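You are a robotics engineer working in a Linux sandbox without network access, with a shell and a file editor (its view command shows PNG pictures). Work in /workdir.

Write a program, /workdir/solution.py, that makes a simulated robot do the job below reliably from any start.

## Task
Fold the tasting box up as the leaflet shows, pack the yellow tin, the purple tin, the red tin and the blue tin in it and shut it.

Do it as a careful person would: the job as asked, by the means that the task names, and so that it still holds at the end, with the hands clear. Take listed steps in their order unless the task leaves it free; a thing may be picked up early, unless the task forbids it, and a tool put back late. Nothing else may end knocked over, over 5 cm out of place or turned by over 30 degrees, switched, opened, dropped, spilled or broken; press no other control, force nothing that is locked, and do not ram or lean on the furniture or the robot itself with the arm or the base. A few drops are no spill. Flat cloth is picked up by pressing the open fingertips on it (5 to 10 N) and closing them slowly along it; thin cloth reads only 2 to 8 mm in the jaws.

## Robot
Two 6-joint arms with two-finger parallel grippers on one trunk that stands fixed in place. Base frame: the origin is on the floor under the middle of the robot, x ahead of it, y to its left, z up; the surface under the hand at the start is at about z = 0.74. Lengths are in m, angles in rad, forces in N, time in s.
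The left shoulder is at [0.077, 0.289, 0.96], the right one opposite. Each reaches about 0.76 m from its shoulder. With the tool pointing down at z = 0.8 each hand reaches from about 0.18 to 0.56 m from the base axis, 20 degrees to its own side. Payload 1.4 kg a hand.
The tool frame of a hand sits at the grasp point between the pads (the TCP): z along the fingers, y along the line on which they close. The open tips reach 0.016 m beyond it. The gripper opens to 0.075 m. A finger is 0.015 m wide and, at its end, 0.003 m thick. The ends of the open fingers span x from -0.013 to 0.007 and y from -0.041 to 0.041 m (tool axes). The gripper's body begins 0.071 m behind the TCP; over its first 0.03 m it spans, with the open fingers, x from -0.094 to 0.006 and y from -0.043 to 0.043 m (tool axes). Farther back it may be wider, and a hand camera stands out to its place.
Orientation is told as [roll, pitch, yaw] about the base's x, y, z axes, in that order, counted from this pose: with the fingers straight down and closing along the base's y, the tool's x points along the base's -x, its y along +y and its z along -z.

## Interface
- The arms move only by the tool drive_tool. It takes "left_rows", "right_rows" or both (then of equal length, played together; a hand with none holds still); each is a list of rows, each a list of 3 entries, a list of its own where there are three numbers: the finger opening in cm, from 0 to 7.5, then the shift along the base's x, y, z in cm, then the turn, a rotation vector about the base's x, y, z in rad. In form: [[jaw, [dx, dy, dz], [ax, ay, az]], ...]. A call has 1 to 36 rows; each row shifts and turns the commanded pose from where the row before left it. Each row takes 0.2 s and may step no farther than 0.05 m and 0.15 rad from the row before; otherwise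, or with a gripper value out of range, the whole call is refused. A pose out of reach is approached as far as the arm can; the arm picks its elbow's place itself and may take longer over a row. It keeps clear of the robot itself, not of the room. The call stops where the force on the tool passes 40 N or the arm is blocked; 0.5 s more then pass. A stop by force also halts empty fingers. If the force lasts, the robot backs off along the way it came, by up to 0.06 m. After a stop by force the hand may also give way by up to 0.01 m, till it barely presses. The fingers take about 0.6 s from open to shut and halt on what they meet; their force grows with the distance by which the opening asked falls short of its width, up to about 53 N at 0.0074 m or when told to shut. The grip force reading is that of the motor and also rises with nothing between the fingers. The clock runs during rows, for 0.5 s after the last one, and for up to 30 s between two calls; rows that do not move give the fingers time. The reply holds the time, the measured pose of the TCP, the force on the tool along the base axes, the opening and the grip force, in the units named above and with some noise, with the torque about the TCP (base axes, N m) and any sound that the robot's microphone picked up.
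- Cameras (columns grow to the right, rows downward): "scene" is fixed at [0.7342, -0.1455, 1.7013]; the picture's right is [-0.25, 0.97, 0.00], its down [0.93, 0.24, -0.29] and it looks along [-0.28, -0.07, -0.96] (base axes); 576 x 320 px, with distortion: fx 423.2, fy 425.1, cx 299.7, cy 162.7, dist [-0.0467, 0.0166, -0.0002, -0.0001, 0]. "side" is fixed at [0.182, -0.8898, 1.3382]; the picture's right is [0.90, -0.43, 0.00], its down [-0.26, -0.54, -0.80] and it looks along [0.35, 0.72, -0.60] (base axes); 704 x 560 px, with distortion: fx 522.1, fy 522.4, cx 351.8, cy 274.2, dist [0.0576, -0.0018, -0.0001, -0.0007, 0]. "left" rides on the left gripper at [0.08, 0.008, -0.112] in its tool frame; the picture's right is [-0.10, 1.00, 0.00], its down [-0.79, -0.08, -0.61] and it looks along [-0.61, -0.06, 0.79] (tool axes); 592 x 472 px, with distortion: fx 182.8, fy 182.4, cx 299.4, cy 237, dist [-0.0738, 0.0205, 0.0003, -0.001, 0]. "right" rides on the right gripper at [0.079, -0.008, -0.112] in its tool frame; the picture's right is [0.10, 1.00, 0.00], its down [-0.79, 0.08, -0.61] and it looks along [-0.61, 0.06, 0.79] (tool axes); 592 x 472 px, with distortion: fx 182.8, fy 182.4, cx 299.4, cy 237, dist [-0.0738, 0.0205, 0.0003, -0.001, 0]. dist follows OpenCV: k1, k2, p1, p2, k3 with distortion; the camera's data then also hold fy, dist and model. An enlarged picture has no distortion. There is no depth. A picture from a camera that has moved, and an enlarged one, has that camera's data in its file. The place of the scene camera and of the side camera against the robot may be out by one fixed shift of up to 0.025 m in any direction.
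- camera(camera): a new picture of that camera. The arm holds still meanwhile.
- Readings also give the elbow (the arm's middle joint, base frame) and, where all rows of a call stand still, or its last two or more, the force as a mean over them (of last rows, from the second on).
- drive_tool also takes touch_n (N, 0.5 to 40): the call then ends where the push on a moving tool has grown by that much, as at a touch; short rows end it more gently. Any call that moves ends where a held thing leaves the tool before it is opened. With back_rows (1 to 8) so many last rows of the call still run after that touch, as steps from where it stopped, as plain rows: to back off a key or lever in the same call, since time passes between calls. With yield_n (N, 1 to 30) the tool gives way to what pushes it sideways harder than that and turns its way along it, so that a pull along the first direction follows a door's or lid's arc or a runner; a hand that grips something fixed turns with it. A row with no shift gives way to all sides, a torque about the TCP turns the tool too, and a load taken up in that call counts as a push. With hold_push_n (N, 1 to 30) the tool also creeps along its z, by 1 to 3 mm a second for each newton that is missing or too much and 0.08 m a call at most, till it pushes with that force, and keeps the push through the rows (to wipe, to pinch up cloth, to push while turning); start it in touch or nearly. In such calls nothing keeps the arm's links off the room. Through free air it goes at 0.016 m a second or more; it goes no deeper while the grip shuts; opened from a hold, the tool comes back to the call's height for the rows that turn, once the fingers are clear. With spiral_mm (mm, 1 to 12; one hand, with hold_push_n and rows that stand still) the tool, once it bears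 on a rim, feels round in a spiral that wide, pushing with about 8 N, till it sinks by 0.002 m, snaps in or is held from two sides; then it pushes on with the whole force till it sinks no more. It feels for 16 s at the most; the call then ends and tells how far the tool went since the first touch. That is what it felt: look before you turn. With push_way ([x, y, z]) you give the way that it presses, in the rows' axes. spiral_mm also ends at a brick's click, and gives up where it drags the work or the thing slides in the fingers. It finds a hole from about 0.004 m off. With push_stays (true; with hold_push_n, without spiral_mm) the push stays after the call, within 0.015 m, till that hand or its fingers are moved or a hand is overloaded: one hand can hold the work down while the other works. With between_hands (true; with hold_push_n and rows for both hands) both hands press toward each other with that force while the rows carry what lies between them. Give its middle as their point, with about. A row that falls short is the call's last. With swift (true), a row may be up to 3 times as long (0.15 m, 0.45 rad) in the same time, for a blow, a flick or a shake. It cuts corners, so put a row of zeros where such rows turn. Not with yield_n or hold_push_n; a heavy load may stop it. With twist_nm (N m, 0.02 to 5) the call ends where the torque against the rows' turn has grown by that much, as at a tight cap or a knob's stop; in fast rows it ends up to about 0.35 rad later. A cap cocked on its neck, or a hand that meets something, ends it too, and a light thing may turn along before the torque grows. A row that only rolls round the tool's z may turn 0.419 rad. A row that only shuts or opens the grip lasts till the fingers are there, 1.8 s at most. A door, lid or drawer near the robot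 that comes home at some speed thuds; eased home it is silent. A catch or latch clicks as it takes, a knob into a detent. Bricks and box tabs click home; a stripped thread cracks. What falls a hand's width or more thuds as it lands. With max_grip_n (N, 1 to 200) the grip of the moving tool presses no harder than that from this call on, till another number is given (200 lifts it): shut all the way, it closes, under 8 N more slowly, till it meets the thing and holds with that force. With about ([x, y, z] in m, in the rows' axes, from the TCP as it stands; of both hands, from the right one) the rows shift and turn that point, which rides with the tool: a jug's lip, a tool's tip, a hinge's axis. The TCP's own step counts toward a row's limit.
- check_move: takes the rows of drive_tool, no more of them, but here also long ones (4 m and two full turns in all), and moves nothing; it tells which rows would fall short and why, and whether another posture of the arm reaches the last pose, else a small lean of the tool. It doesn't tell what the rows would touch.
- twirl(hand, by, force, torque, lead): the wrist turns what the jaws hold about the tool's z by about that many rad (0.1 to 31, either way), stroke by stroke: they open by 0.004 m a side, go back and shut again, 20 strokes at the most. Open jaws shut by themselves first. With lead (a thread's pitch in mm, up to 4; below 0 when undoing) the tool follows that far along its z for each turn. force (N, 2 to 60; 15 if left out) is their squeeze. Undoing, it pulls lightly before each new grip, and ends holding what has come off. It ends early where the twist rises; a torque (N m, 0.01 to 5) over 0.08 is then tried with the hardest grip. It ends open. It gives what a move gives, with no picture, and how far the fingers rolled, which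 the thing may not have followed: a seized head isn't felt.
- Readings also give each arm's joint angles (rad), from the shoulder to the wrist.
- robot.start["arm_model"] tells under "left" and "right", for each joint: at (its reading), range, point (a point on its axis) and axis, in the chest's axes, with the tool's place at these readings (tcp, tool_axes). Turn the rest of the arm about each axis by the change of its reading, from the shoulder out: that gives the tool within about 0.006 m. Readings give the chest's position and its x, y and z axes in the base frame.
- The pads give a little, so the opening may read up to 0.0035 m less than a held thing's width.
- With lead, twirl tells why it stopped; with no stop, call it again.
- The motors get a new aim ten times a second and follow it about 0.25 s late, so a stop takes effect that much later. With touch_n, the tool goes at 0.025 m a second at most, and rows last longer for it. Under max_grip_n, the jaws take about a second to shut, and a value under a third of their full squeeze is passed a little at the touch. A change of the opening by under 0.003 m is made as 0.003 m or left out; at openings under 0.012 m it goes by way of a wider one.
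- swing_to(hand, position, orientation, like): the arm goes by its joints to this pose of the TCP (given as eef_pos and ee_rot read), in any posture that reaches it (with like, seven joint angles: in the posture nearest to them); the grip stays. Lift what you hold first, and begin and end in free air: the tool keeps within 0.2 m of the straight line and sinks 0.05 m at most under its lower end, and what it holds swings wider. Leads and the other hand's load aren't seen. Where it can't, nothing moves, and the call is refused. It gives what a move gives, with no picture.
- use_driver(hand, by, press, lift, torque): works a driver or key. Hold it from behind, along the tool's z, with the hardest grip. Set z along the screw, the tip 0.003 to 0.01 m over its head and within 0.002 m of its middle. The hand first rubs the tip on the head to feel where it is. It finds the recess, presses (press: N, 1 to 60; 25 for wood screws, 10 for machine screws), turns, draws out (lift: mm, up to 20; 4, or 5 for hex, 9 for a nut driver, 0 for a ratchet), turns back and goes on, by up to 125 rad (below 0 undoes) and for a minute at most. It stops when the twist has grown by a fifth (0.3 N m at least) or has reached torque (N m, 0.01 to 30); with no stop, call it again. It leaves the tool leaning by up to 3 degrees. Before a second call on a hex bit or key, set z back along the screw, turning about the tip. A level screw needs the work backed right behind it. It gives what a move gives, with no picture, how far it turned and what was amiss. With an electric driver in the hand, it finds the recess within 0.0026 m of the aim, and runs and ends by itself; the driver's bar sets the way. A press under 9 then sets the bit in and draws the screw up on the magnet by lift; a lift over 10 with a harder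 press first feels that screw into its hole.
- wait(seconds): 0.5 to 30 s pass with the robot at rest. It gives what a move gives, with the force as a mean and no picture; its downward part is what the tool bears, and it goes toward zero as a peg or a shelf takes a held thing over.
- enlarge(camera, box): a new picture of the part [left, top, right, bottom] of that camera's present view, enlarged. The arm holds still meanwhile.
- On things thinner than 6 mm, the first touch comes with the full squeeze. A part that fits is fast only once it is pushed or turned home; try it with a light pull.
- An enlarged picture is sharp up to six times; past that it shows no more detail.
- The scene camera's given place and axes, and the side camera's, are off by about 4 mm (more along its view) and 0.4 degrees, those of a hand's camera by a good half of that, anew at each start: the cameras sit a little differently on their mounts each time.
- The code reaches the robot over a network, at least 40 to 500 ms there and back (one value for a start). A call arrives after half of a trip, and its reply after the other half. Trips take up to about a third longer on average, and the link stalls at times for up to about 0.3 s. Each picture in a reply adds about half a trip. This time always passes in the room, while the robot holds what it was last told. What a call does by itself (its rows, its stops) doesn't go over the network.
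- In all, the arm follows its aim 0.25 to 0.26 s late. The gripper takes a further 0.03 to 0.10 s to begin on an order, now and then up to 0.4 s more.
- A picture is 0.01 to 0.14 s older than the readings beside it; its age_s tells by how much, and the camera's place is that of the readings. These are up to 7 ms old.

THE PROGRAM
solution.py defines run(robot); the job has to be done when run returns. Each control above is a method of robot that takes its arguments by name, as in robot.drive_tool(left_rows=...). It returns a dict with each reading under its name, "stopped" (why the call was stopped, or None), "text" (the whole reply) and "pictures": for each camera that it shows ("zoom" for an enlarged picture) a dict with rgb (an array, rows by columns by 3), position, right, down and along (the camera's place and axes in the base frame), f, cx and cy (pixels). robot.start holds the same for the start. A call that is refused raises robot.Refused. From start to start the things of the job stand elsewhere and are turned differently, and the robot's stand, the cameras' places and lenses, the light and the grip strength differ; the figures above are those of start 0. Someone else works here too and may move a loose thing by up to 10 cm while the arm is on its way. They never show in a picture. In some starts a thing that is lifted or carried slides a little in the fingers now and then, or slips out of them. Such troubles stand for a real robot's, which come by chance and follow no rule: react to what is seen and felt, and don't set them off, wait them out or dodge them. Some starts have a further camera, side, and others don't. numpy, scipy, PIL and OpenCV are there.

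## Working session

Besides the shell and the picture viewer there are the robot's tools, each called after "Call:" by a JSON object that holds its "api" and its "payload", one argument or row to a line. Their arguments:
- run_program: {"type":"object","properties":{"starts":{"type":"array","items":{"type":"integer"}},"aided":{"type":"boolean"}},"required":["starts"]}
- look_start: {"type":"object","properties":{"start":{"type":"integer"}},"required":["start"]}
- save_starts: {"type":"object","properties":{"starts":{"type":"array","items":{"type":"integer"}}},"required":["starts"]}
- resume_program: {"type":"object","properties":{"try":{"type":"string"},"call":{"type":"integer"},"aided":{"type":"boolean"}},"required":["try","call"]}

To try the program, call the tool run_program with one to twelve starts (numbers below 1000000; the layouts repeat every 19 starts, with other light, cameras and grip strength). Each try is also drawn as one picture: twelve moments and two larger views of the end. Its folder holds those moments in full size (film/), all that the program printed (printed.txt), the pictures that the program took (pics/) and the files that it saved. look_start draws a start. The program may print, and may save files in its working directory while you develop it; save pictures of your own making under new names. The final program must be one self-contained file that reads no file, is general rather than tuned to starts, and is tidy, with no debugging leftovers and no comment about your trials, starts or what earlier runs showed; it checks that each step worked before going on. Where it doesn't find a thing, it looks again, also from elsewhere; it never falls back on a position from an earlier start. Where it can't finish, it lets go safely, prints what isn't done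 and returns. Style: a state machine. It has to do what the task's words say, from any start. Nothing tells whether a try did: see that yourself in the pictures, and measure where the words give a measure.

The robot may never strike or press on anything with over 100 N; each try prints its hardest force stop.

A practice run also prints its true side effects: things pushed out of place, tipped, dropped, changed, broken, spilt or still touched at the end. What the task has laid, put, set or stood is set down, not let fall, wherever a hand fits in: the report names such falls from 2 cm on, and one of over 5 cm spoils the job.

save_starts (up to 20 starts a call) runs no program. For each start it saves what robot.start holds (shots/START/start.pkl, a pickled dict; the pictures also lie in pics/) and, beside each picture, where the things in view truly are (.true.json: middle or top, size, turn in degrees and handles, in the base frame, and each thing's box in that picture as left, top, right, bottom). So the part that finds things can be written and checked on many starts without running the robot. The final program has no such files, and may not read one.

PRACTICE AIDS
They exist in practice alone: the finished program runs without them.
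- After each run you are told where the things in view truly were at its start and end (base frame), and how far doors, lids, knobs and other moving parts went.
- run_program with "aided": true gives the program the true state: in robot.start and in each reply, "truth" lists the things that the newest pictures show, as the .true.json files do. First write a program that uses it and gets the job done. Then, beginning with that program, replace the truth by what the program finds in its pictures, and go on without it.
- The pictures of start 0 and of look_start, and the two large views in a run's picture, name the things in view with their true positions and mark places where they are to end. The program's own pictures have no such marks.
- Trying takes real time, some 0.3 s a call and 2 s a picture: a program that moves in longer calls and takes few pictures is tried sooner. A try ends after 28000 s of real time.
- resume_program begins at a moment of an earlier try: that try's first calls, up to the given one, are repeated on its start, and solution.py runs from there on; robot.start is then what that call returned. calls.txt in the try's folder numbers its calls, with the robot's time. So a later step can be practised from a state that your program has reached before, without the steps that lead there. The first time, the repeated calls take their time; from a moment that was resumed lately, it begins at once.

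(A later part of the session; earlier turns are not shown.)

```bash
cd /workdir && cat src/a_arm.py src/b_model.py
```

```text
"""Folds the tasting box, packs the four tins in it and shuts it."""
import copy
import enum
import re

import cv2
import numpy as np
from scipy.optimize import least_squares
from scipy.spatial.transform import Rotation

X, Y, Z = np.eye(3)
MM = 0.001
DEG = np.pi / 180
TABLE = 0.74
DOWN = np.diag([-1.0, 1.0, -1.0])


class Trouble(Exception):
    """A step did not work."""


def turn(vector):
    return cv2.Rodrigues(np.asarray(vector, float))[0]


def turn_of(matrix):
    return Rotation.from_matrix(matrix).as_rotvec()


def unit(vector):
    return np.asarray(vector, float) / np.linalg.norm(vector)


def heading(angle):
    return np.array([np.cos(angle), np.sin(angle), 0.0])


def wrap(angle):
    return (angle + np.pi) % (2 * np.pi) - np.pi


# ---------------------------------------------------------------- the arms

JOINT_LOW = np.array([-2.58, -1.53, 0.45, -1.535, -1.535, -2.059])
JOINT_HIGH = np.array([2.58, 2.05, 3.054, 1.535, 1.535, 2.059])
JOINT_STIFFNESS = np.array([80.0, 80.0, 80.0, 10.0, 10.0, 10.0])
JOINT_FLEX = np.array([0.0005, 0.0005, 0.0005, 0.009, 0.009, 0.009])
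HAND_WEIGHT, HAND_MIDDLE = np.array([0, 0, -9.0]), np.array([-0.04, 0, -0.11])
UPPER_ARM, FOREARM, FOREARM_RISE, WRIST = 0.264, 0.245, 0.06, 0.074
WRIST_TO_TCP = np.array([0.044, 0.0, 0.1663])
TIP = 0.016
OPEN = 0.075
ROW_TIME = 0.2


class Pose:
    """Place p and axes R of a TCP."""

    def __init__(self, p, R):
        self.p, self.R = np.array(p, float), np.array(R, float)

    @staticmethod
    def of_tip(tip, R):
        return Pose(tip - TIP * R[:, 2], R)

    @property
    def tip(self):
        return self.p + TIP * self.R[:, 2]

    def shifted(self, shift):
        return Pose(self.p + shift, self.R)

    def back(self, length):
        return self.shifted(-length * self.R[:, 2])

    def turned(self, vector, about):
        R = turn(vector)
        return Pose(about + R @ (self.p - about), R @ self.R)

    def toward(self, other, share):
        R = turn(share * turn_of(other.R @ self.R.T)) @ self.R
        return Pose.of_tip(self.tip + share * (other.tip - self.tip), R)

    def distance(self, other):
        return np.linalg.norm(other.p - self.p), np.linalg.norm(turn_of(other.R @ self.R.T))


def tool_axes(closing, pointing=-Z):
    """Axes of a tool whose fingers point one way and close along another."""
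    z = unit(pointing)
    y = unit(closing - z * (closing @ z))
    return np.column_stack([np.cross(y, z), y, z])


def hand_balls(side, jaw):
    """Balls (x, y, z, radius; tool axes) that cover a hand."""
    finger = [(4, 13, 1.3, 3), (-3, 13, 1.3, 3), (3, 3, 2.5, 4), (-13, 3, 2.5, 4), (-5, 3, 2.5, 4), (2, -10, 4, 5),
              (-24, -10, 4, 5), (-11, -10, 4, 5), (0, -25, 7, 7), (-18, -25, 7, 7), (-36, -25, 7, 7), (-3, -42, 11, 10),
              (-27, -42, 11, 10), (-50, -42, 10, 9), (-6, -62, 14, 13), (-32, -62, 14, 13), (-58, -62, 14, 13),
              (-85, -66, 13, 11)]
    balls = [(x, s * (jaw / MM / 2 + y), z, r) for s in (-1, 1) for x, z, y, r in finger]
    balls += [(x, y, -81, 13) for x in (-82, -57, -31, -6) for y in (-34, -17, 0, 17, 34)]
    balls += [(-44, 0, z, 30) for z in (-110, -135, -160, -175)] + [(-82, 0, -100, 16)]
    balls += [(x, 8 * side, -125, 8) for x in (0, 20, 40, 60)] + [(88, 8 * side, -121, 17)]
    return np.array(balls) * MM


HAND = len(hand_balls(1, 0))


def gap_between(first, second):
    apart = np.linalg.norm(first[:, None, :3] - second[None, :, :3], axis=2)
    return (apart - first[:, None, 3] - second[None, :, 3]).min()


def gap_to_trunk(balls):
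    outside = np.maximum(np.maximum(balls[:, :3] - [0.14, 0.42, 0.84], [-0.1, -0.42, 0.78] - balls[:, :3]), 0)
    return (np.linalg.norm(outside, axis=1) - balls[:, 3]).min()


class Kinematics:
    """Geometry and springiness of one arm; side is 1 for the left and -1 for the right."""

    def __init__(self, side):
        self.side = side
        self.root = np.array([0.06, 0.3 * side, 0.96])

    def joints(self, pose):
        """Joint angles that reach a pose, or None."""
        wrist = pose.p - pose.R @ WRIST_TO_TCP - self.root
        swing = np.arctan2(wrist[1], wrist[0])
        axes = turn(-swing * Z) @ pose.R
        lean = np.arcsin(np.clip(axes[1, 2], -1, 1))
        pitch = (np.arctan2(-axes[2, 2], axes[0, 2]) + np.pi / 2) % (2 * np.pi) - np.pi / 2
        x = (turn(pitch * Y) @ turn(lean * Z)).T @ axes[:, 0]
        out = np.hypot(wrist[0], wrist[1]) - 0.02 - WRIST * np.cos(pitch)
        up = wrist[2] + WRIST * np.sin(pitch)
        lower, span = np.hypot(FOREARM, FOREARM_RISE), np.hypot(out, up)
        at_shoulder = (UPPER_ARM ** 2 + span ** 2 - lower ** 2) / (2 * UPPER_ARM * span)
        at_elbow = (UPPER_ARM ** 2 + lower ** 2 - span ** 2) / (2 * UPPER_ARM * lower)
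        if max(abs(at_shoulder), abs(at_elbow)) > 1:
            return None
        shoulder = np.arctan2(out, up) - np.arccos(at_shoulder)
        elbow = np.arccos(-at_elbow) + np.arctan2(FOREARM_RISE, FOREARM)
        return np.array([swing, shoulder, elbow, pitch - shoulder - elbow + np.pi / 2, lean, np.arctan2(x[1], -x[2])])

    def links(self, q):
        """A point on each joint and the axes of the link beyond it."""
        offsets = [self.root, 0.02 * X, UPPER_ARM * Z, np.array([FOREARM, 0, FOREARM_RISE]), WRIST * X, 0 * X]
        turns = [q[0] * Z, q[1] * Y, (q[2] - np.pi / 2) * Y, q[3] * Y, q[4] * Z, q[5] * X]
        p, R, out = np.zeros(3), np.eye(3), []
        for offset, vector in zip(offsets, turns):
            p, R = p + R @ offset, R @ turn(vector)
            out.append((p, R))
        return out

    def pose(self, q):
        p, R = self.links(q)[-1]
        R = np.column_stack([-R[:, 2], R[:, 1], R[:, 0]])
        return Pose(p + R @ WRIST_TO_TCP, R)

    def margin(self, pose):
        """How far (rad) the nearest joint is from its stop at a pose; negative out of reach."""
        q = self.joints(pose)
        return -1.0 if q is None else min((q - JOINT_LOW).min(), (JOINT_HIGH - q).min())

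    def eased(self, pose):
        """The pose, with the hand leaned about its tip toward the shoulder as far as is needed to reach it."""
        axis = unit(np.cross(pose.tip - self.root, Z))
        leaned = [pose.turned(angle * axis, pose.tip) for angle in np.arange(0, 45, 3) * DEG]
        margins = np.array([self.margin(each) for each in leaned])
        return leaned[np.argmax(margins >= min(0.1, margins.max() - 0.02))]

    def rates(self, q, at):
        """How a point that rides on the hand moves (3 rows) and how the hand turns (3 rows) with each joint."""
        axes = [(p, R[:, axis]) for (p, R), axis in zip(self.links(q), (2, 1, 1, 1, 2, 0))]
        points, ways = np.array(axes).transpose(1, 0, 2)
        return np.vstack([np.cross(ways, at - points).T, ways.T])

    def torques(self, q, pose, force, point):
        return force @ self.rates(q, pose.p + pose.R @ point)[:3]

    def balls(self, pose, jaw):
        """Balls (base frame) that cover the hand and the forearm."""
        hand = hand_balls(self.side, jaw)
        hand[:, :3] = pose.p + hand[:, :3] @ pose.R.T
        q = self.joints(pose)
        if q is None:
            return hand
        (elbow, A), (bend, B), (wrist, _) = self.links(q)[2:5]
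        points = [wrist + B @ (0.06 * Z), wrist + B @ (0.03 * Z), bend + B @ [0.035, 0, 0.04], bend + 0.015 * B[:, 1],
                  bend - 0.015 * B[:, 1], elbow]
        points += [bend + t * (elbow + A @ [0.03, 0, 0.06] - bend) for t in np.linspace(0.15, 1, 6)]
        points += [elbow + t * (self.root - elbow) for t in (0.2, 0.4, 0.6, 0.8, 1.0)] + [self.root - 0.05 * Z, self.root - 0.1 * Z]
        return np.vstack([hand, np.c_[points, np.full(len(points), 0.036)]])

    def ease(self, pose, jaw=0.0):
        """How freely the arm takes a pose: below 0 not at all, from 1 on with ease."""
        margin = (self.margin(pose) - 0.02) / 0.2
        if margin < -1:
            return margin
        balls = self.balls(pose, jaw)
        hand, shoulder = balls[:HAND], balls[-5:]
        return min(margin, (gap_to_trunk(hand) - 0.026) / 0.02, (gap_between(hand, shoulder) - 0.045) / 0.02)


class Arm(Kinematics):
    """One arm: moves are queued with to(), by(), swing() and stay(), and played by go().

    Its poses are true ones: offset holds by how much the joints stand off their readings.
    """

    def __init__(self, body, name, side):
        super().__init__(side)
        self.body, self.name = body, name
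        self.steps, self.offset = [], np.zeros(6)
        self.jaw = min(OPEN, self.gap)
        self.give_up()

    @property
    def read(self):
        reading = self.body.reading
        tilt = Rotation.from_euler("xyz", reading[self.name + "_ee_rot"]).as_matrix()
        return Pose(reading[self.name + "_eef_pos"], tilt @ DOWN)

    @property
    def now(self):
        pose = self.read
        q = self.joints(pose)
        if q is None:
            return pose
        load = self.torques(q, pose, HAND_WEIGHT, HAND_MIDDLE) - self.torques(q, pose, self.push, self.point)
        return self.pose(q + self.offset + JOINT_FLEX * load)

    @property
    def gap(self):
        return self.body.reading[self.name + "_finger_gap"]

    @property
    def grip(self):
        return self.body.reading[self.name + "_grip_force"]

    @property
    def force(self):
        return np.array(self.body.reading[self.name + "_wrist_force"])

    def give_up(self):
        """After a stop the robot aims at where it is."""
        self.push, self.point, self.sent = np.zeros(3), TIP * Z, self.read
        self.relax()

    def relax(self):
        """Drops what is queued; the next move begins where the hand is, without a push."""
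        self.aim, self.command, self.steps = self.now, self.sent, []
        self.push, self.point = np.zeros(3), TIP * Z

    def correct(self, offset):
        q = self.joints(self.aim)
        if q is not None:
            self.aim = self.pose(q + offset - self.offset)
        self.offset = offset

    def loaded(self, aim, push, point):
        """What to command so that the soft arm stands at aim and pushes as asked at a point of the tool."""
        q = self.joints(aim)
        if q is None:
            raise Trouble("the %s arm cannot reach there" % self.name)
        load = self.torques(q, aim, push, point)
        sag = JOINT_FLEX * (self.torques(q, aim, HAND_WEIGHT, HAND_MIDDLE) - load)
        return self.pose(np.clip(q - self.offset - sag + load / JOINT_STIFFNESS, JOINT_LOW - [0, 0, 0.15, 0, 0, 0], JOINT_HIGH))

    def queue(self, aim, jaw, push, point):
        self.command = self.loaded(aim, push, point)
        self.aim, self.jaw, self.push, self.point = aim, jaw, push, point
        self.steps.append((self.command, jaw))

    def to(self, aim=None, jaw=None, speed=0.12, spin=0.6, push=None, point=None, rows=1):
        """Goes straight to aim, while the push (N, at a point of the tool) changes evenly to the one given."""
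        start, old_push, old_point = self.aim, self.push, self.point
        aim = start if aim is None else aim
        jaw = self.jaw if jaw is None else jaw
        push = old_push if push is None else push + np.zeros(3)
        point = old_point if point is None else point
        length, angle = start.distance(aim)
        time = max(length / speed, angle / spin, np.linalg.norm(push - old_push) / 30)
        count = max(rows, int(np.ceil(time / ROW_TIME - 1e-6)))
        for t in np.arange(1, count + 1) / count:
            self.queue(start.toward(aim, t), jaw, old_push + t * (push - old_push), old_point + t * (point - old_point))
        return self

    def by(self, shift, **how):
        return self.to(self.aim.shifted(shift), **how)

    def rise(self, height, **how):
        return self.to(self.eased(self.aim.shifted(height * Z)), **how)

    def stay(self, seconds, jaw=None):
        return self.to(jaw=jaw, rows=int(round(seconds / ROW_TIME)))

    def shortfall(self, most):
        """The further push (N, this much at most) that would take the soft arm's tip to where it aims."""
        rates = self.rates(self.joints(self.aim), self.aim.tip)[:3]
        more = np.linalg.solve(rates * (1 / JOINT_STIFFNESS + JOINT_FLEX) @ rates.T, self.aim.tip - self.now.tip)
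        return more * min(1, most / (np.linalg.norm(more) + 1e-9))

    def room(self, poses, jaw=0.0):
        """Like ease, with the other arm where it aims."""
        other = self.body.other(self)
        others = other.balls(other.aim, other.jaw)
        return min(min(self.ease(pose, jaw), (gap_between(self.balls(pose, jaw), others) - 0.012) / 0.02) for pose in poses)

    def joint_path(self, start, aim):
        first, last = self.joints(start), self.joints(aim)
        if first is None or last is None:
            raise Trouble("the %s arm cannot reach there" % self.name)
        count = int(np.abs(last - first).max() / 0.1) + 1
        return [self.pose(first + t * (last - first)) for t in np.arange(1, count + 1) / count]

    def follow(self, poses, jaw=None):
        for pose in poses:
            self.queue(pose, self.jaw if jaw is None else jaw, np.zeros(3), self.point)
        return self

    def swing(self, aim, jaw=None):
        """Goes to aim by the joints."""
        return self.follow(self.joint_path(self.aim, aim), jaw)

    def go(self, **options):
        self.body.go(**options)


class Body:
    """The robot with its two arms and its newest reading."""

    def __init__(self, robot):
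        self.robot, self.reading, self.clicks = robot, robot.start, 0
        self.left, self.right = self.arms = Arm(self, "left", 1), Arm(self, "right", -1)

    def other(self, arm):
        return self.left if arm is self.right else self.right

    def send(self, tracks, first, options):
        """Plays as many steps from the first on as one call holds; gives the step that each row belongs to."""
        rows, owners, before = {arm: [] for arm in tracks}, [], {arm: arm.sent for arm in tracks}
        for index in range(first, len(next(iter(tracks.values())))):
            sizes = np.array([arm.sent.distance(track[index][0]) for arm, track in tracks.items()])
            parts = int((sizes / [0.048, 0.145]).max()) + 1
            if len(owners) + parts > 36:
                break
            for arm, track in tracks.items():
                command, jaw = track[index]
                shift, vector = (command.p - arm.sent.p) * 100 / parts, turn_of(command.R @ arm.sent.R.T) / parts
                rows[arm] += [[float(np.clip(jaw, 0, OPEN) * 100), shift.tolist(), vector.tolist()]] * parts
                arm.sent = command
            owners += [index] * parts
        try:
            self.reading = self.robot.drive_tool(**{arm.name + "_rows": each for arm, each in rows.items()}, **options)
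        except self.robot.Refused as refusal:
            for arm, command in before.items():
                arm.sent = command
            raise Trouble(str(refusal)) from None
        self.clicks += sum(sounds.count("click") for sounds in re.findall(r"heard: (.*)", self.reading["text"]))
        return owners

    def go(self, carrying=False, **options):
        """Plays the queued steps of both arms. Card that slides between the pads stops a call; then it goes on."""
        count = max(len(arm.steps) for arm in self.arms)
        tracks = {arm: arm.steps + [(arm.command, arm.jaw)] * (count - len(arm.steps)) for arm in self.arms}
        moving, done, slips = [arm for arm in self.arms if arm.steps], 0, 0
        self.left.steps, self.right.steps = [], []
        while done < count:
            owners = self.send({arm: tracks[arm] for arm in moving}, done, options)
            stop, done, options = self.reading["stopped"], owners[-1] + 1, {}
            if stop and "left the tool" in stop and not carrying and slips < 4:
                row = re.search(r"row (\d+)", stop)
                done = owners[min(int(row[1]), len(owners)) - 1] if row else owners[-1]
                moving, slips = self.arms, slips + 1
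                for arm in self.arms:
                    arm.sent = arm.read
            elif stop or "out of reach" in self.reading["text"]:
                for arm in self.arms if stop else moving:
                    arm.give_up()
                raise Trouble(stop or "a pose was out of reach")


# ---------------------------------------------------------------- the box

CARD = 3 * MM


def mirrored(half):
    return half + [(u, -v) for u, v in reversed(half)]


def blank_panels():
    """name: (parent, a point of its crease, the way it points when flat, outline), in mm on the flat blank."""
    panels = {
        "base": (None, (0, 0), (1, 0), mirrored([(81.5, 81.5), (-81.5, 81.5)])),
        "front wall": ("base", (81.5, 0), (1, 0), mirrored([(131.5, 83), (81.5, 83)])),
        "wall top": ("front wall", (131.5, 0), (1, 0), mirrored([(138.5, 78.5), (131.5, 78.5)])),
        "inner wall": ("wall top", (138.5, 0), (1, 0), mirrored([(186.5, 75.7), (138.5, 78.5)])),
        "back wall": ("base", (-81.5, 0), (-1, 0), mirrored([(-81.5, 81.5), (-131.5, 81.5)])),
        "lid": ("back wall", (-131.5, 0), (-1, 0), mirrored([(-131.5, 77.5), (-284.5, 77.5)])),
        "tuck": ("lid", (-284.5, 0), (-1, 0), mirrored([(-284.5, 72), (-327.3, 61)])),
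    }
    for hand, s in (("right ", 1), ("left ", -1)):
        for name, parent, (u, v), (du, dv), outline in [
            ("side", "base", (0, 81.5), (0, 1), [(78.2, 81.5), (78.2, 131.5), (-78.3, 131.5), (-78.3, 81.5)]),
            ("front ear", hand + "side", (78.2, 106), (1, 0), [(138, 84.3), (138, 119), (118.5, 129.3), (78.2, 129.3), (78.2, 84.3)]),
            ("back ear", hand + "side", (-78.3, 106), (-1, 0),
             [(-78.3, 84.3), (-78.3, 129.5), (-115, 129.5), (-135.5, 119.5), (-135.5, 84.3)]),
            ("wing", "lid", (-222, 77.5), (0, 1),
             [(-138, 77.5), (-140.7, 86.3), (-147, 95.5), (-157, 104.6), (-170, 112.8), (-184, 119), (-262.5, 119), (-278, 77.5)]),
            ("tab", "inner wall", (186.5, 44), (1, 0), [(189.3, 26.7), (189.3, 61.7), (186.5, 61.7), (186.5, 26.7)]),
        ]:
            panels[hand + name] = (parent, (u, s * v), (du, s * dv), [(a, s * b) for a, b in outline[::s]])
    return panels


class Panel:
    """A convex piece of the blank, with points along its rim."""

    def __init__(self, name, parent, crease, out, outline):
        self.name, self.parent = name, parent
        self.crease, self.out = np.array([*crease, 1.5]) * MM, np.array([*out, 0.0])
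        self.corners = np.c_[outline, np.full(len(outline), 1.5)] * MM
        edges = np.roll(self.corners, -1, axis=0) - self.corners
        lengths = np.linalg.norm(edges, axis=1)
        self.normals = np.cross(edges / lengths[:, None], Z)
        self.limits = np.sum(self.normals * self.corners, axis=1)
        counts = (lengths / (5 * MM)).astype(int)
        self.rim = np.vstack([c + np.outer((np.arange(n) + 0.5) / max(n, 1), e) for c, e, n in zip(self.corners, edges, counts)])
        self.rim_normals = np.repeat(self.normals, counts, axis=0)


PANELS = [Panel(name, *data) for name, data in blank_panels().items()]
PANEL = {panel.name: panel for panel in PANELS}
NAMES = list(PANEL)


def carried_by(name):
    """A panel and all that hangs on it."""
    names = [name]
    for panel in PANELS:
        if panel.parent in names:
            names.append(panel.name)
    return names


CARRIES = np.array([[other in carried_by(name) and name != "base" for other in NAMES] for name in NAMES])


class Box:
    """Where the box lies and how it is folded; u points to its front wall, v to its right side."""

    def __init__(self, x, y, yaw, folds=None):
        self.centre, self.yaw = np.array([x, y, TABLE]), yaw
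        self.u, self.v = heading(yaw), heading(yaw + np.pi / 2)
        self.folds = {panel.name: 0.0 for panel in PANELS} | (folds or {})

    def at(self, u, v, z=0.0):
        """The point with these box coordinates (mm)."""
        return self.centre + (u * self.u + v * self.v + z * Z) * MM

    def place(self, x, y, yaw):
        return Box(x, y, yaw, self.folds)

    def folded(self, folds):
        return Box(*self.centre[:2], self.yaw, self.folds | folds)

    def toward(self, other, share):
        return self.place(*(self.centre + share * (other.centre - self.centre))[:2], self.yaw + share * wrap(other.yaw - self.yaw))

    def distance(self, other):
        return np.linalg.norm(other.centre - self.centre), abs(wrap(other.yaw - self.yaw))

    def frames(self):
        """For each panel (R, t) that takes points of the flat blank to the base frame."""
        frames = {None: (np.column_stack([self.u, self.v, Z]), self.centre)}
        for panel in PANELS:
            R, t = frames[panel.parent]
            fold = turn(self.folds[panel.name] * np.cross(panel.out, Z))
            frames[panel.name] = (R @ fold, t + R @ (panel.crease - fold @ panel.crease))
        return frames

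    def point(self, name, u, v, z=1.5):
        """Where a point of a panel (mm on the flat blank) is now."""
        R, t = self.frames()[name]
        return R @ np.array([u, v, z]) * MM + t

    def rims(self):
        """Points along the rims of all panels."""
        frames = self.frames()
        return np.vstack([np.vstack([panel.corners, panel.rim[::3]]) @ frames[panel.name][0].T + frames[panel.name][1] for panel in PANELS])

    def hit(self, eye, points):
        """How far along the way from eye to each of the points (1 is at the point) the card is met first."""
        first, frames = np.full(len(points), np.inf), self.frames()
        for panel in PANELS:
            R, t = frames[panel.name]
            start, ways = (eye - t) @ R, (points - eye) @ R
            share = (1.5 * MM - start[2]) / np.where(np.abs(ways[:, 2]) < 1e-9, 1e-9, ways[:, 2])
            inside = ((start + share[:, None] * ways) @ panel.normals.T < panel.limits + 0.8 * MM).all(axis=1)
            first = np.where(inside & (share > 0), np.minimum(first, share), first)
        return first

    def gap(self, balls, names=NAMES):
        """The least distance between these balls and the named panels."""
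        frames, least = self.frames(), np.inf
        for name in names:
            R, t = frames[name]
            local = (balls[:, :3] - t) @ R
            beside = np.maximum((local @ PANEL[name].normals.T - PANEL[name].limits).max(axis=1), 0)
            least = min(least, (np.hypot(beside, local[:, 2] - CARD / 2) - CARD / 2 - balls[:, 3]).min())
        return least
```

```bash
cd /workdir && cat src/d_see.py src/e_room.py
```

```text
# ---------------------------------------------------------------- seeing

def sample(image, pixels):
    pixels = np.asarray(pixels, np.float32)
    flat = pixels.reshape(len(pixels), -1, 2)
    values = cv2.remap(image, flat[..., 0], flat[..., 1], cv2.INTER_LINEAR, borderMode=cv2.BORDER_REPLICATE)
    return values.reshape(pixels.shape[:-1] + image.shape[2:])


class View:
    """A picture with its camera."""

    def __init__(self, picture):
        self.rgb = cv2.GaussianBlur(picture["rgb"].astype(np.float32), (0, 0), 0.7)
        self.eye = np.array(picture["position"], float)
        axes = np.column_stack([picture["right"], picture["down"], picture["along"]])
        self.axes = Rotation.from_matrix(axes).as_matrix()
        self.focal = np.array([picture["f"], picture.get("fy", picture["f"])])
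        self.middle = np.array([picture["cx"], picture["cy"]])
        self.lens = np.array(picture.get("dist", np.zeros(5)), float)
        self.size = np.array(self.rgb.shape[1::-1])
        self.blocked = np.zeros(self.rgb.shape[:2], np.uint8)
        self.light = np.log(self.rgb.mean(axis=2) + 8)

    def balance(self, grey):
        """grey is the table's colour; what is redder than that is warm."""
        self.even = (self.rgb * (grey[0] / grey)).astype(np.float32)
        red, blue = self.even[..., 0], self.even[..., 2]
        self.warm = red - blue
        self.warmth = self.warm / (red + blue + 16)

    def ground(self, pixels, height=TABLE):
        """The points at this height that the pixels show."""
        flat = cv2.undistortPoints(((pixels - self.middle) / self.focal).reshape(-1, 1, 2), np.eye(3), self.lens)[:, 0]
        rays = np.c_[flat, np.ones(len(flat))] @ self.axes.T
        return self.eye + rays * (height - self.eye[2]) / np.minimum(rays[:, 2:], -0.05)

    def card(self):
        """How much like card each pixel is, from 0 to 1."""
        return np.clip((self.warmth - 0.11) / 0.07, 0, 1) * np.clip((0.36 - self.warmth) / 0.07, 0, 1)

    def project(self, points, eye=None, axes=None):
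        local = (points - (self.eye if eye is None else eye)) @ (self.axes if axes is None else axes)
        flat = local[..., :2] / np.maximum(local[..., 2:], 0.25 * np.linalg.norm(local, axis=-1, keepdims=True))
        x, y = flat[..., 0], flat[..., 1]
        k1, k2, p1, p2 = self.lens[:4]
        r2 = x * x + y * y
        scale = 1 + k1 * r2 + k2 * r2 * r2
        bent = np.stack([x * scale + 2 * p1 * x * y + p2 * (r2 + 2 * x * x), y * scale + p1 * (r2 + 2 * y * y) + 2 * p2 * x * y], -1)
        return bent * self.focal + self.middle

    def block(self, balls, spare=2.0):
        """Marks the pixels that these balls hide."""
        for ball in balls:
            local = (ball[:3] - self.eye) @ self.axes
            far = np.linalg.norm(local)
            if far < ball[3] + 0.02 or local[2] < 0.1 * far:
                continue
            a = unit(np.cross(ball[:3] - self.eye, self.axes[:, 0] + 0.37 * self.axes[:, 1]))
            b = unit(np.cross(ball[:3] - self.eye, a))
            angles = np.arange(12) * np.pi / 6
            ring = ball[:3] + (ball[3] + spare * MM) * (np.outer(np.cos(angles), a) + np.outer(np.sin(angles), b))
            cv2.fillConvexPoly(self.blocked, np.round(self.project(ring)).astype(np.int32), 1)

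    def block_trunk(self):
        """Marks the pixels that the beam in front of the robot hides."""
        for y in np.arange(-0.42, 0.41, 0.04):
            for x in (0.02, 0.08):
                corners = np.array([(x + a, y + b, z) for a in (0, 0.062) for b in (0, 0.04) for z in (0.78, 0.842)])
                if (((corners - self.eye) @ self.axes[:, 2]) > 0.02).all():
                    cv2.fillConvexPoly(self.blocked, cv2.convexHull(np.round(self.project(corners)).astype(np.int32)), 1)

    def shows(self, pixels, border=4):
        inside = ((pixels > border) & (pixels < self.size - 1 - border)).all(axis=-1)
        return inside & (sample(self.blocked, pixels) == 0)


class Rims:
    """The points of the card's rims that a view should show, and the way out of the card at each."""

    def __init__(self, view, box, names):
        frames, parts = box.frames(), []
        for index, panel in enumerate(PANELS):
            if panel.name in names:
                R, t = frames[panel.name]
                look = (view.eye - t) @ R - panel.rim
                face = -np.sign(np.sum(look * panel.rim_normals, axis=1)) * np.sign(look[:, 2])
                flat = panel.rim + np.outer(face * CARD / 2, Z)
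                points = flat @ R.T + t
                beyond = np.cross(np.cross(Z, panel.rim_normals), look)
                beyond *= np.sign(np.sum(beyond * (panel.rim_normals + np.outer(face, Z)), axis=1))[:, None]
                beyond = beyond / np.linalg.norm(beyond, axis=1, keepdims=True) @ R.T
                parts.append((np.full(len(flat), index), points, np.cross(Z, panel.rim_normals) @ R.T, beyond,
                              np.abs(look[:, 2])))
        panel, points, along, beyond, over = (np.concatenate(part) for part in zip(*parts))
        pixels = view.project(points)
        tangent = view.project(points + MM * along) - pixels
        scale = np.linalg.norm(tangent, axis=1)
        normal = tangent[:, ::-1] * [1, -1] / (scale[:, None] + 1e-9)
        normal *= np.sign(np.sum(normal * (view.project(points + MM * beyond) - pixels), axis=1))[:, None]
        far = np.linalg.norm(points - view.eye, axis=1)
        probe = np.maximum(2.5 * MM, 2 * far / view.focal[0])[:, None]
        own, behind = np.split(box.hit(view.eye, np.vstack([points, points + probe * beyond])), 2)
        keep = view.shows(pixels) & (own > 1 - 6 * MM / far) & (behind > 1 + np.maximum(9 * MM / far, 6 * MM / (over + 1e-6)))
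        self.panel, self.points, self.pixels, self.normal = panel[keep], points[keep], pixels[keep], normal[keep]
        self.outline = np.isinf(behind[keep])
        self.weight = np.minimum(1.0, scale[keep] * 5 / 3)

    def slopes(self, view, box):
        """How far (pixels) each point moves across its rim with the camera's place and turn, the box's, and each fold."""
        pull = np.column_stack([np.sum((view.project(self.points + 1e-5 * way) - self.pixels) * self.normal, axis=1) / 1e-5
                                for way in np.eye(3)])
        columns = [-pull, -np.cross(self.points - view.eye, pull), pull[:, :2], np.cross(self.points - box.centre, pull)[:, 2:]]
        frames = box.frames()
        for index, panel in enumerate(PANELS):
            R, t = frames[panel.name]
            swing = np.cross(self.points - R @ panel.crease - t, pull) @ R @ np.cross(panel.out, Z)
            columns.append((swing * CARRIES[index, self.panel])[:, None])
        return np.hstack(columns)

    def contrast(self, view, reach):
        """How much like a rim (about 1 for a clear one) the picture is at each step of a pixel across each point."""
        steps = np.arange(-reach - 1, reach + 2)
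        across = self.pixels[:, None] + steps[:, None] * self.normal[:, None]
        pixels = across[:, :, None] + np.array([-1.5, 0, 1.5])[:, None] * (self.normal[:, ::-1] * [1, -1])[:, None, None]
        warm, light = sample(view.warm, pixels).mean(axis=2), sample(view.light, pixels).mean(axis=2)
        cooler = (warm[:, :-2] - warm[:, 2:]) / (0.25 * np.exp(light[:, :-2]))
        shade = (light[:, 2:] - light[:, :-2]) / 0.12
        shade = np.maximum(shade, -0.5 * shade)
        shown = view.shows(across[:, 1:-1])
        on_grey = self.outline & ((warm / np.exp(light))[:, -2:].min(axis=1) < 0.2)
        return np.where(on_grey[:, None], cooler, np.where(self.outline[:, None], np.maximum(cooler, 0.5 * shade), shade)) * shown

    def search(self, view, reach):
        """The offset (pixels) of the rim found across each point, and how far to trust it."""
        contrast = self.contrast(view, reach + 1)
        left, mid, right = contrast[:, :-2], contrast[:, 1:-1], contrast[:, 2:]
        steps = np.arange(-reach, reach + 1)
        merit = np.minimum(mid, 0.8) * (mid >= left) * (mid >= right) * (np.minimum(left, right) != 0) * np.exp(-0.5 * (steps / reach) ** 2)
        row, best = np.arange(len(merit)), merit.argmax(axis=1)
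        left, mid, right = left[row, best], mid[row, best], right[row, best]
        offset = steps[best] + np.clip(0.5 * (right - left) / np.maximum(2 * mid - left - right, 1e-6), -0.5, 0.5)
        trust = np.clip((mid - 0.15) / 0.35, 0, 1) * (merit[row, best] > 0) * np.where(self.outline, 1.0, 0.4)
        return offset, trust * self.weight


def fit_box(view, box, prior, names, reaches):
    """Moves the camera, the box and its folds until the rims of the named panels lie on those in the picture.

    prior is the covariance of the camera's place and turn, the box's place and yaw, and the folds. Gives the box, the
    change, its covariance, and how much of the outline was found and should have been.
    """
    spread, start, view = np.linalg.cholesky(prior), box, copy.copy(view)
    eye, axes, x = view.eye, view.axes, np.zeros(len(prior))
    for reach in reaches:
        rims = Rims(view, box, names)
        if rims.outline.sum() < 15:
            return start, np.zeros(len(prior)), prior, 0.0, 1.0
        offset, trust = rims.search(view, reach)
        slope, step = rims.slopes(view, box) @ spread, np.zeros(len(x))
        for width in (reach, reach / 2, reach / 3, reach / 4, reach / 4):
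            weight = trust / (1 + ((offset - slope @ step) / max(width, 0.8)) ** 2) ** 2 / (0.7 + 0.25 * reach) ** 2
            system = slope.T @ (slope * weight[:, None]) + np.eye(len(x))
            step = np.linalg.solve(system, slope.T @ (weight * offset) - x)
        x = x + step
        change = spread @ x
        view.eye, view.axes = eye + change[:3], turn(change[3:6]) @ axes
        box = Box(*(start.centre[:2] + change[6:8]), start.yaw + change[8],
                  {panel.name: start.folds[panel.name] + d for panel, d in zip(PANELS, change[9:])})
    found = (np.abs(offset - slope @ step) < 1.3) & (trust > 0.1)
    DEBUG[:] = (rims, offset, trust, found, view)  # DEV
    weight = rims.weight * rims.outline
    return box, change, spread @ np.linalg.solve(system, spread.T), weight @ found, weight.sum()


DEBUG = []  # DEV
def scan_fold(view, box, name, angles, names):
    """For each angle of a crease, how well the rims of the named panels are borne out by the picture."""
    scores = []
    for angle in angles:
        rims = Rims(view, box.folded({name: angle}), names)
        contrast = rims.contrast(view, 2) * [0.6, 0.9, 1, 0.9, 0.6] if len(rims.panel) else np.zeros((0, 1))
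        scores.append(rims.weight @ (np.clip(contrast.max(axis=1), 0, 1) - np.where(rims.outline, 0.45, 0.3)))
    return np.array(scores)


def search_box(view, box, shifts, yaws):
    """The place among these shifts and turns of the box where it covers most card and has least card around it."""
    frames = box.frames()
    inside = np.vstack([(0.8 * p.rim[::4] + 0.2 * p.corners.mean(axis=0)) @ frames[p.name][0].T + frames[p.name][1] for p in PANELS])
    grid = np.stack(np.meshgrid(np.arange(-380, 240, 18.0), np.arange(-190, 191, 18.0), [0.0]), -1).reshape(-1, 3)
    ground = box.centre + grid @ frames[None][0].T * MM
    covered = np.isfinite(box.hit(view.eye, ground))
    apart = np.linalg.norm(ground[:, None] - ground[covered], axis=2).min(axis=1)
    around = ground[(apart > 10 * MM) & (apart < 38 * MM)]
    points = np.vstack([inside, around]) - box.centre
    signs = np.r_[np.full(len(inside), 1 / len(inside)), np.full(len(around), -1 / len(around))]
    card = cv2.GaussianBlur(np.where(view.blocked > 0, 0, view.card() - 0.5).astype(np.float32), (0, 0), 2)
    card[[0, -1]] = card[:, [0, -1]] = 0
    best = (-np.inf, box)
    for yaw in yaws:
        scores = sample(card, view.project(points @ turn(yaw * Z).T + box.centre + shifts[:, None])) @ signs
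        if scores.max() > best[0]:
            best = (scores.max(), box.place(*(box.centre + shifts[scores.argmax()])[:2], box.yaw + yaw))
    return best[1]


def square_grid(half, step):
    steps = np.arange(-half, half + step / 2, step)
    return np.stack(np.meshgrid(steps, steps, [0.0]), -1).reshape(-1, 3)


TINS = {"yellow": (43, 7, 0.48), "purple": (283, 22, 0.2), "red": (6, 11, 0.38), "blue": (219, 18, 0.25)}
TIN_RADIUS, TIN_HEIGHT = 0.024, 0.033
RING = np.array([heading(angle) for angle in np.arange(24) * np.pi / 12])


def find_tin(view, colour, floor=TABLE):
    """Where the foot of a tin stands and how much of its outline bears that out, from 0 to 1."""
    hue, spread, least = TINS[colour]
    hsv = cv2.cvtColor(view.even, cv2.COLOR_RGB2HSV)
    mask = (np.abs(wrap((hsv[..., 0] - hue) * DEG)) < spread * DEG) & (hsv[..., 1] > least) & (hsv[..., 1] * hsv[..., 2] > 10)
    _, labels, stats, middles = cv2.connectedComponentsWithStats(mask.astype(np.uint8))
    coloured = np.argwhere((labels > 0) & (stats[labels, cv2.CC_STAT_AREA] > 4))[:, ::-1]
    shape, best = np.vstack([0.023 * RING, 0.023 * RING + 0.025 * Z, 0.022 * RING + TIN_HEIGHT * Z]), (None, 0.0)
    for label in 1 + np.argsort(-stats[1:, cv2.CC_STAT_AREA])[:5]:
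        first = view.ground(middles[label], floor + TIN_HEIGHT / 2)[0] - TIN_HEIGHT / 2 * Z
        size = np.sqrt(cv2.contourArea(cv2.convexHull(view.project(first + shape).astype(np.float32))))
        pixels = coloured[np.linalg.norm(coloured - middles[label], axis=1) < 1.1 * size]
        if not max(15, 0.25 * size ** 2) < len(pixels) < 1.6 * size ** 2 or not 0.1 < first[0] < 0.85 or abs(first[1]) > 0.6:
            continue
        ends = pixels[(pixels @ RING[:, :2].T).argmax(axis=0)]
        shown, reach = view.shows(ends + 2 * RING[:, :2], 1), np.sum(ends * RING[:, :2], axis=1) + 0.3

        def misses(shift):
            return ((view.project(first + shape + [*shift, 0]) @ RING[:, :2].T).max(axis=0) - reach) * shown / (1.2 + 0.05 * size)

        fit = least_squares(misses, [0, 0], loss="soft_l1", x_scale=0.01)
        share = np.mean(shown & (np.abs(fit.fun) < 1))
        if share > best[1]:
            best = (first + [*fit.x, 0], share)
    return best


FINGER_OUTLINE = np.array([(-43, 0, -40), (-20.5, 0, -5), (-5, 0, 14.3), (6.5, 0, 14.3), (6.5, 2.66, 14.3), (8, 6.55, -14.4),
                           (8, 19.3, -45)]) * MM


def camera_slip(view, pose, gap):
    """How far (tool axes) a hand's camera sits from its given place, by the outline of the fingers in its picture."""
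    edges, counts = np.diff(FINGER_OUTLINE, axis=0), [8, 7, 4, 2, 8, 10]
    half = np.vstack([a + np.outer((np.arange(n) + 0.5) / n, e) for a, e, n in zip(FINGER_OUTLINE, edges, counts)]) + gap / 2 * Y
    ways = np.repeat(edges, counts, axis=0) / 20
    points = pose.p + np.vstack([half, half * [1, -1, 1]]) @ pose.R.T
    ways = np.vstack([ways, ways * [-1, 1, -1]]) @ pose.R.T
    slip, rows = np.zeros(3), np.arange(len(points))
    for reach in (9, 6, 3, 2):
        pixels = view.project(points - slip)
        normal = (view.project(points - slip + ways) - pixels)[:, ::-1] * [1, -1]
        normal *= np.sign(normal[0] @ (view.project(pose.p) - pixels[0])) / np.linalg.norm(normal, axis=1, keepdims=True)
        steps = np.arange(-reach - 2, reach + 3)
        profile = sample(view.rgb.mean(axis=2), pixels[:, None] + steps[:, None] * normal[:, None])
        rise = profile[:, 2:] - profile[:, :-2]
        best = rise[:, 1:-1].argmax(axis=1) + 1
        left, mid, right = rise[rows, best - 1], rise[rows, best], rise[rows, best + 1]
        found = pixels + (steps[best + 1] + np.clip(0.5 * (right - left) / np.maximum(2 * mid - left - right, 1e-6), -0.5, 0.5))[:, None] * normal
        trust = np.clip((mid - 5) / 10, 0, 1)
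        slip = least_squares(lambda s: np.r_[2 * trust * np.sum((view.project(points - s) - found) * normal, axis=1), s / 0.004],
                             slip, loss="cauchy", x_scale=MM).x
    return slip @ pose.R


class Belief:
    """Where the box is, how it is folded and how far the arms and the scene camera are off, with the covariance."""

    BOX, FOLDS, SCENE = slice(0, 3), slice(3, 3 + len(PANELS)), slice(20, 26)
    LASTING, PASSING = {"left": slice(26, 32), "right": slice(32, 38)}, {"left": slice(38, 44), "right": slice(44, 50)}
    PASSING_SPREAD = np.array([0.15, 0.2, 0.25, 0.45, 0.45, 0.3]) * DEG

    def __init__(self):
        lasting = np.array([0.5, 0.7, 0.9, 1.8, 1.8, 2.5]) * DEG
        self.box, self.errors, self.found, self.share = Box(0.38, -0.1, 90 * DEG), np.zeros(50), 0.0, 0.0
        self.spread = np.diag(np.r_[np.ones(3), [0.1 * DEG] * len(PANELS), [0.013] * 3, [0.3 * DEG] * 3, lasting, lasting,
                                    np.tile(self.PASSING_SPREAD, 2)] ** 2)

    def offset(self, arm):
        return self.errors[self.LASTING[arm.name]] + self.errors[self.PASSING[arm.name]]

    def forget(self, part, spread):
        self.spread[part, :] = self.spread[:, part] = 0
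        self.spread[part, part] = np.diag(np.square(spread))

    def moved(self, shift=0.003, yaw=1 * DEG, to=None):
        """The box may have moved by about this much, from where it was or from the place given."""
        self.box = self.box if to is None else self.box.place(*to)
        self.spread[self.BOX, self.BOX] += np.diag(np.square([shift, shift, yaw]))

    def expect(self, name, angle, doubt):
        """A crease should now stand at about this angle (degrees)."""
        index = 3 + NAMES.index(name)
        self.box = self.box.folded({name: angle * DEG})
        self.forget(slice(index, index + 1), [doubt * DEG])

    def doubt(self, name):
        index = 3 + NAMES.index(name)
        return np.sqrt(self.spread[index, index])

    def placed(self, view):
        """The view with its camera where it is believed to be."""
        view = copy.copy(view)
        if view.arm:
            hand = view.arm.pose(view.joints + self.offset(view.arm))
            view.eye, view.axes = hand.p + hand.R @ view.mount[0], hand.R @ view.mount[1]
        else:
            view.eye, view.axes = view.mount[0] + self.errors[20:23], turn(self.errors[23:26]) @ view.mount[1]
        return view

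    def fit(self, view, names, reaches):
        """Learns from the rims of the named panels in a view."""
        view, link = self.placed(view), np.zeros((26, len(self.errors)))
        link[6:, :20] = np.eye(20)
        if view.arm:
            link[:6, self.LASTING[view.arm.name]] = link[:6, self.PASSING[view.arm.name]] = view.arm.rates(view.joints, view.eye)
        else:
            link[:6, self.SCENE] = np.eye(6)
        prior = link @ self.spread @ link.T + np.diag(np.r_[[0.2 * MM] * 3, [0.1 * DEG] * 3, [1e-5] * 20] ** 2)
        self.box, change, spread, self.found, due = fit_box(view, self.box, prior, names, reaches)
        gain = np.linalg.solve(prior, link @ self.spread).T
        self.errors += gain @ change
        self.spread -= gain @ (prior - spread) @ gain.T
        self.spread = (self.spread + self.spread.T) / 2
        self.share = self.found / due

    def after(self, view):
        """The belief after a view: first the panels whose folds are known are fitted, then the others are sought."""
        unknown = [name for name in NAMES if self.doubt(name) > 6 * DEG]
        known = [name for name in NAMES if not any(name in carried_by(each) for each in unknown)]
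        first = copy.deepcopy(self)
        first.fit(view, known, (14, 9, 5, 3, 2))
        if not unknown:
            return first
        placed = first.placed(view)
        for name in unknown:
            loose = {each for other in unknown[unknown.index(name) + 1:] for each in carried_by(other)}
            steps = np.arange(-50 if "ear" in name else 0, 136, 2.5) * DEG - self.box.folds[name]
            scores = scan_fold(placed, first.box, name, self.box.folds[name] + steps, set(carried_by(name)) - loose)
            scores -= np.log(1 + (steps / self.doubt(name)) ** 2)
            best = scores.argmax()
            likely = np.exp(0.7 * (scores - scores[best]))
            doubt = np.sqrt(np.average((steps - steps[best]) ** 2, weights=likely))
            first.box = first.box.folded({name: self.box.folds[name] + steps[best]})
            first.expect(name, first.box.folds[name] / DEG, max(4, doubt / DEG))
        first.moved(0.001, 0.3 * DEG)
        first.fit(view, NAMES, (4, 3, 2))
        return first


class Eyes:
    """Takes pictures and keeps the belief."""

    def __init__(self, body):
        self.body, self.belief, self.mounts, self.greys = body, Belief(), {}, {}
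        self.tins, self.seen = {}, None

    @property
    def box(self):
        return self.belief.box

    def picture(self, camera):
        return self.body.robot.camera(camera=camera)["pictures"][camera]

    def view(self, arm=None):
        """A new picture of a hand's camera or the scene camera, with the arms masked."""
        name = arm.name if arm else "scene"
        view = View(self.picture(name))
        view.arm, view.mount = arm, (view.eye, view.axes)
        if arm:
            read = arm.read
            if name not in self.mounts:
                self.mounts[name] = ((view.eye - read.p) @ read.R + camera_slip(view, read, arm.gap), read.R.T @ view.axes)
            view.mount, view.joints = self.mounts[name], arm.joints(arm.now) - arm.offset
            self.belief.spread[Belief.PASSING[name], Belief.PASSING[name]] += np.diag(Belief.PASSING_SPREAD ** 2)
        view = self.belief.placed(view)
        for other in self.body.arms:
            view.block(other.balls(other.now, other.gap), 2 if other is arm else 10)
        view.block_trunk()
        pixels = view.project(square_grid(0.3, 0.01) * [0.55, 1, 0] + [0.42, -0.05, TABLE])
        colours = sample(view.rgb, pixels)[view.shows(pixels)] + 1
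        if len(colours) > (800 if name in self.greys else 50):
            ranked = colours[np.argsort(colours[:, 0] / colours[:, 2])]
            self.greys[name] = np.median(ranked[len(ranked) // 10:len(ranked) // 5], axis=0)
        view.balance(self.greys.get(name, np.array([1.15, 1.08, 1.0])))
        return view

    def spot_tins(self, view, colours, least=0.5):
        """Notes where a view shows these tins; gives those that it does show."""
        found = {colour: find_tin(view, colour) for colour in colours}
        found = {colour: place for colour, (place, share) in found.items() if share >= least}
        self.tins.update(found)
        return found

    def follow_tins(self):
        """Notes the tins that the newest look shows well away from where they were."""
        for colour, known in list(self.tins.items()):
            place, share = find_tin(self.seen, colour)
            if share >= 0.6 and np.linalg.norm(place - known) > 0.03:
                self.tins[colour] = place

    def look(self, arm=None, far=0.12, turned=30 * DEG):
        """Looks at the box, and seeks it that far around if it is not where it should be; tells whether it was found."""
        whole = self.view(arm)
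        view = copy.copy(whole)
        view.blocked = whole.blocked.copy()
        view.block([np.r_[place + TIN_HEIGHT / 2 * Z, 0.029] for place in self.tins.values()], 3)
        self.belief.moved(0.002, 0.6 * DEG)
        best = self.belief.after(view)
        if best.share < 0.8:
            place = search_box(view, self.box, square_grid(far, far / 15), np.linspace(-turned, turned, 17))
            if np.linalg.norm(place.centre - best.box.centre) > 0.008 or abs(place.yaw - best.box.yaw) > 4 * DEG:
                other = copy.deepcopy(self.belief)
                other.box = place
                other.forget(Belief.BOX, [0.02, 0.02, 6 * DEG])
                best = max(best, other.after(view), key=lambda belief: belief.found * belief.share)
        self.share = best.share
        if best.share > 0.5:
            self.belief = best
            for each in self.body.arms:
                each.correct(best.offset(each))
        self.seen = self.belief.placed(whole)
        return best.share > 0.5


# ---------------------------------------------------------------- the table

class Table:
    """The table's near and left edges and the leaflet that stands on it, as views of the flat blank show them."""

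    STEP = 5 * MM
    XS, YS = np.arange(0.1, 0.9, STEP), np.arange(-0.65, 0.62, STEP)
    GRID = np.stack(np.meshgrid(XS, YS, [TABLE], indexing="ij"), -1)[:, :, 0]

    def __init__(self, views, box, tins):
        blank = np.isfinite(box.hit(box.centre + Z, self.GRID.reshape(-1, 3))).reshape(self.GRID.shape[:2])
        covered = cv2.dilate(blank.astype(np.uint8), np.ones((5, 5))) > 0
        for place in tins:
            covered |= np.linalg.norm(self.GRID - place, axis=2) < 0.045
        pixels = [view.project(self.GRID) for view in views]
        shown = np.array([view.shows(each) & ~covered for view, each in zip(views, pixels)])
        grey = np.array([sample(view.warmth, each) < 0.075 for view, each in zip(views, pixels)])
        self.near = self.edge(self.XS, grey, shown & (self.YS > -0.45) & (self.YS < 0.25), 0.15, box.centre[0] - 0.05)
        across = shown & ((self.XS > self.near + 0.02) & (self.XS < 0.65))[:, None]
        outermost = max(place[1] for place in tins) + TIN_RADIUS
        self.left = -self.edge(-self.YS[::-1], grey.swapaxes(1, 2)[:, ::-1], across.swapaxes(1, 2)[:, ::-1], -0.6, -outermost, -outermost)
        self.leaflet, self.behind = self.find_leaflet(sample(views[0].light, pixels[0]), grey[0], shown[0])

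    @staticmethod
    def edge(places, grey, shown, first, last, otherwise=None):
        """The place between first and last where the table's grey begins."""
        both = shown[:, 8:] & shown[:, :-8]
        steps = np.sum(both * (grey[:, 8:] * 1.0 - grey[:, :-8]), axis=(0, 2)) / (both.sum(axis=(0, 2)) + 15)
        steps = np.convolve(steps, np.ones(7) / 7, "same") * ((places[4:-4] > first) & (places[4:-4] < last))
        return places[4 + steps.argmax()] if steps.max() > 0.3 else otherwise or first

    def find_leaflet(self, light, grey, shown):
        """The middle of the leaflet's foot, which is a bright step beyond the table's grey, and the way behind it."""
        table = shown & grey & (light < np.median(light[shown & grey]) + 0.45)
        steps = np.zeros(light.shape, np.float32)
        steps[2:-2] = np.clip(light[4:] - light[:-4], 0, 0.35) / 0.35 * (table[:-4] & shown[4:])
        steps = cv2.GaussianBlur(steps, (0, 0), 1)
        middles = self.GRID[(self.XS > 0.42) & (self.XS < 0.8)][:, (self.YS > -0.42) & (self.YS < 0.03)].reshape(-1, 1, 3)
        best = (0.2, np.array([0.9, 0, TABLE]), X)
        for yaw in np.arange(-30, 31, 1.5) * DEG:
            line = middles + np.outer(np.linspace(-0.21, 0.21, 29), heading(yaw + np.pi / 2))
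            scores = sample(steps, (line - self.GRID[0, 0])[..., 1::-1] / self.STEP).mean(axis=1) * (1.5 - middles[:, 0, 0])
            if scores.max() > best[0]:
                best = (scores.max(), middles[scores.argmax(), 0], heading(yaw))
        return best[1:]

    def margin(self, points):
        """How far each point lies inside the edges."""
        return np.minimum(points[..., 0] - self.near, self.left - points[..., 1])

    def gap(self, balls):
        """The distance of each ball from the leaflet, which leans back from its foot."""
        behind, beside, over = ((balls[..., :3] - self.leaflet) @ np.array([self.behind, np.cross(Z, self.behind), Z]).T).T
        outside = np.array([np.sin(LEAFLET_LEAN) * over - np.cos(LEAFLET_LEAN) * behind, np.abs(beside) - 0.22, over - 0.27]).T
        return np.linalg.norm(np.maximum(outside, 0), axis=-1) + np.minimum(outside.max(axis=-1), 0) - balls[..., 3]


LEAFLET_LEAN = 22 * DEG
```

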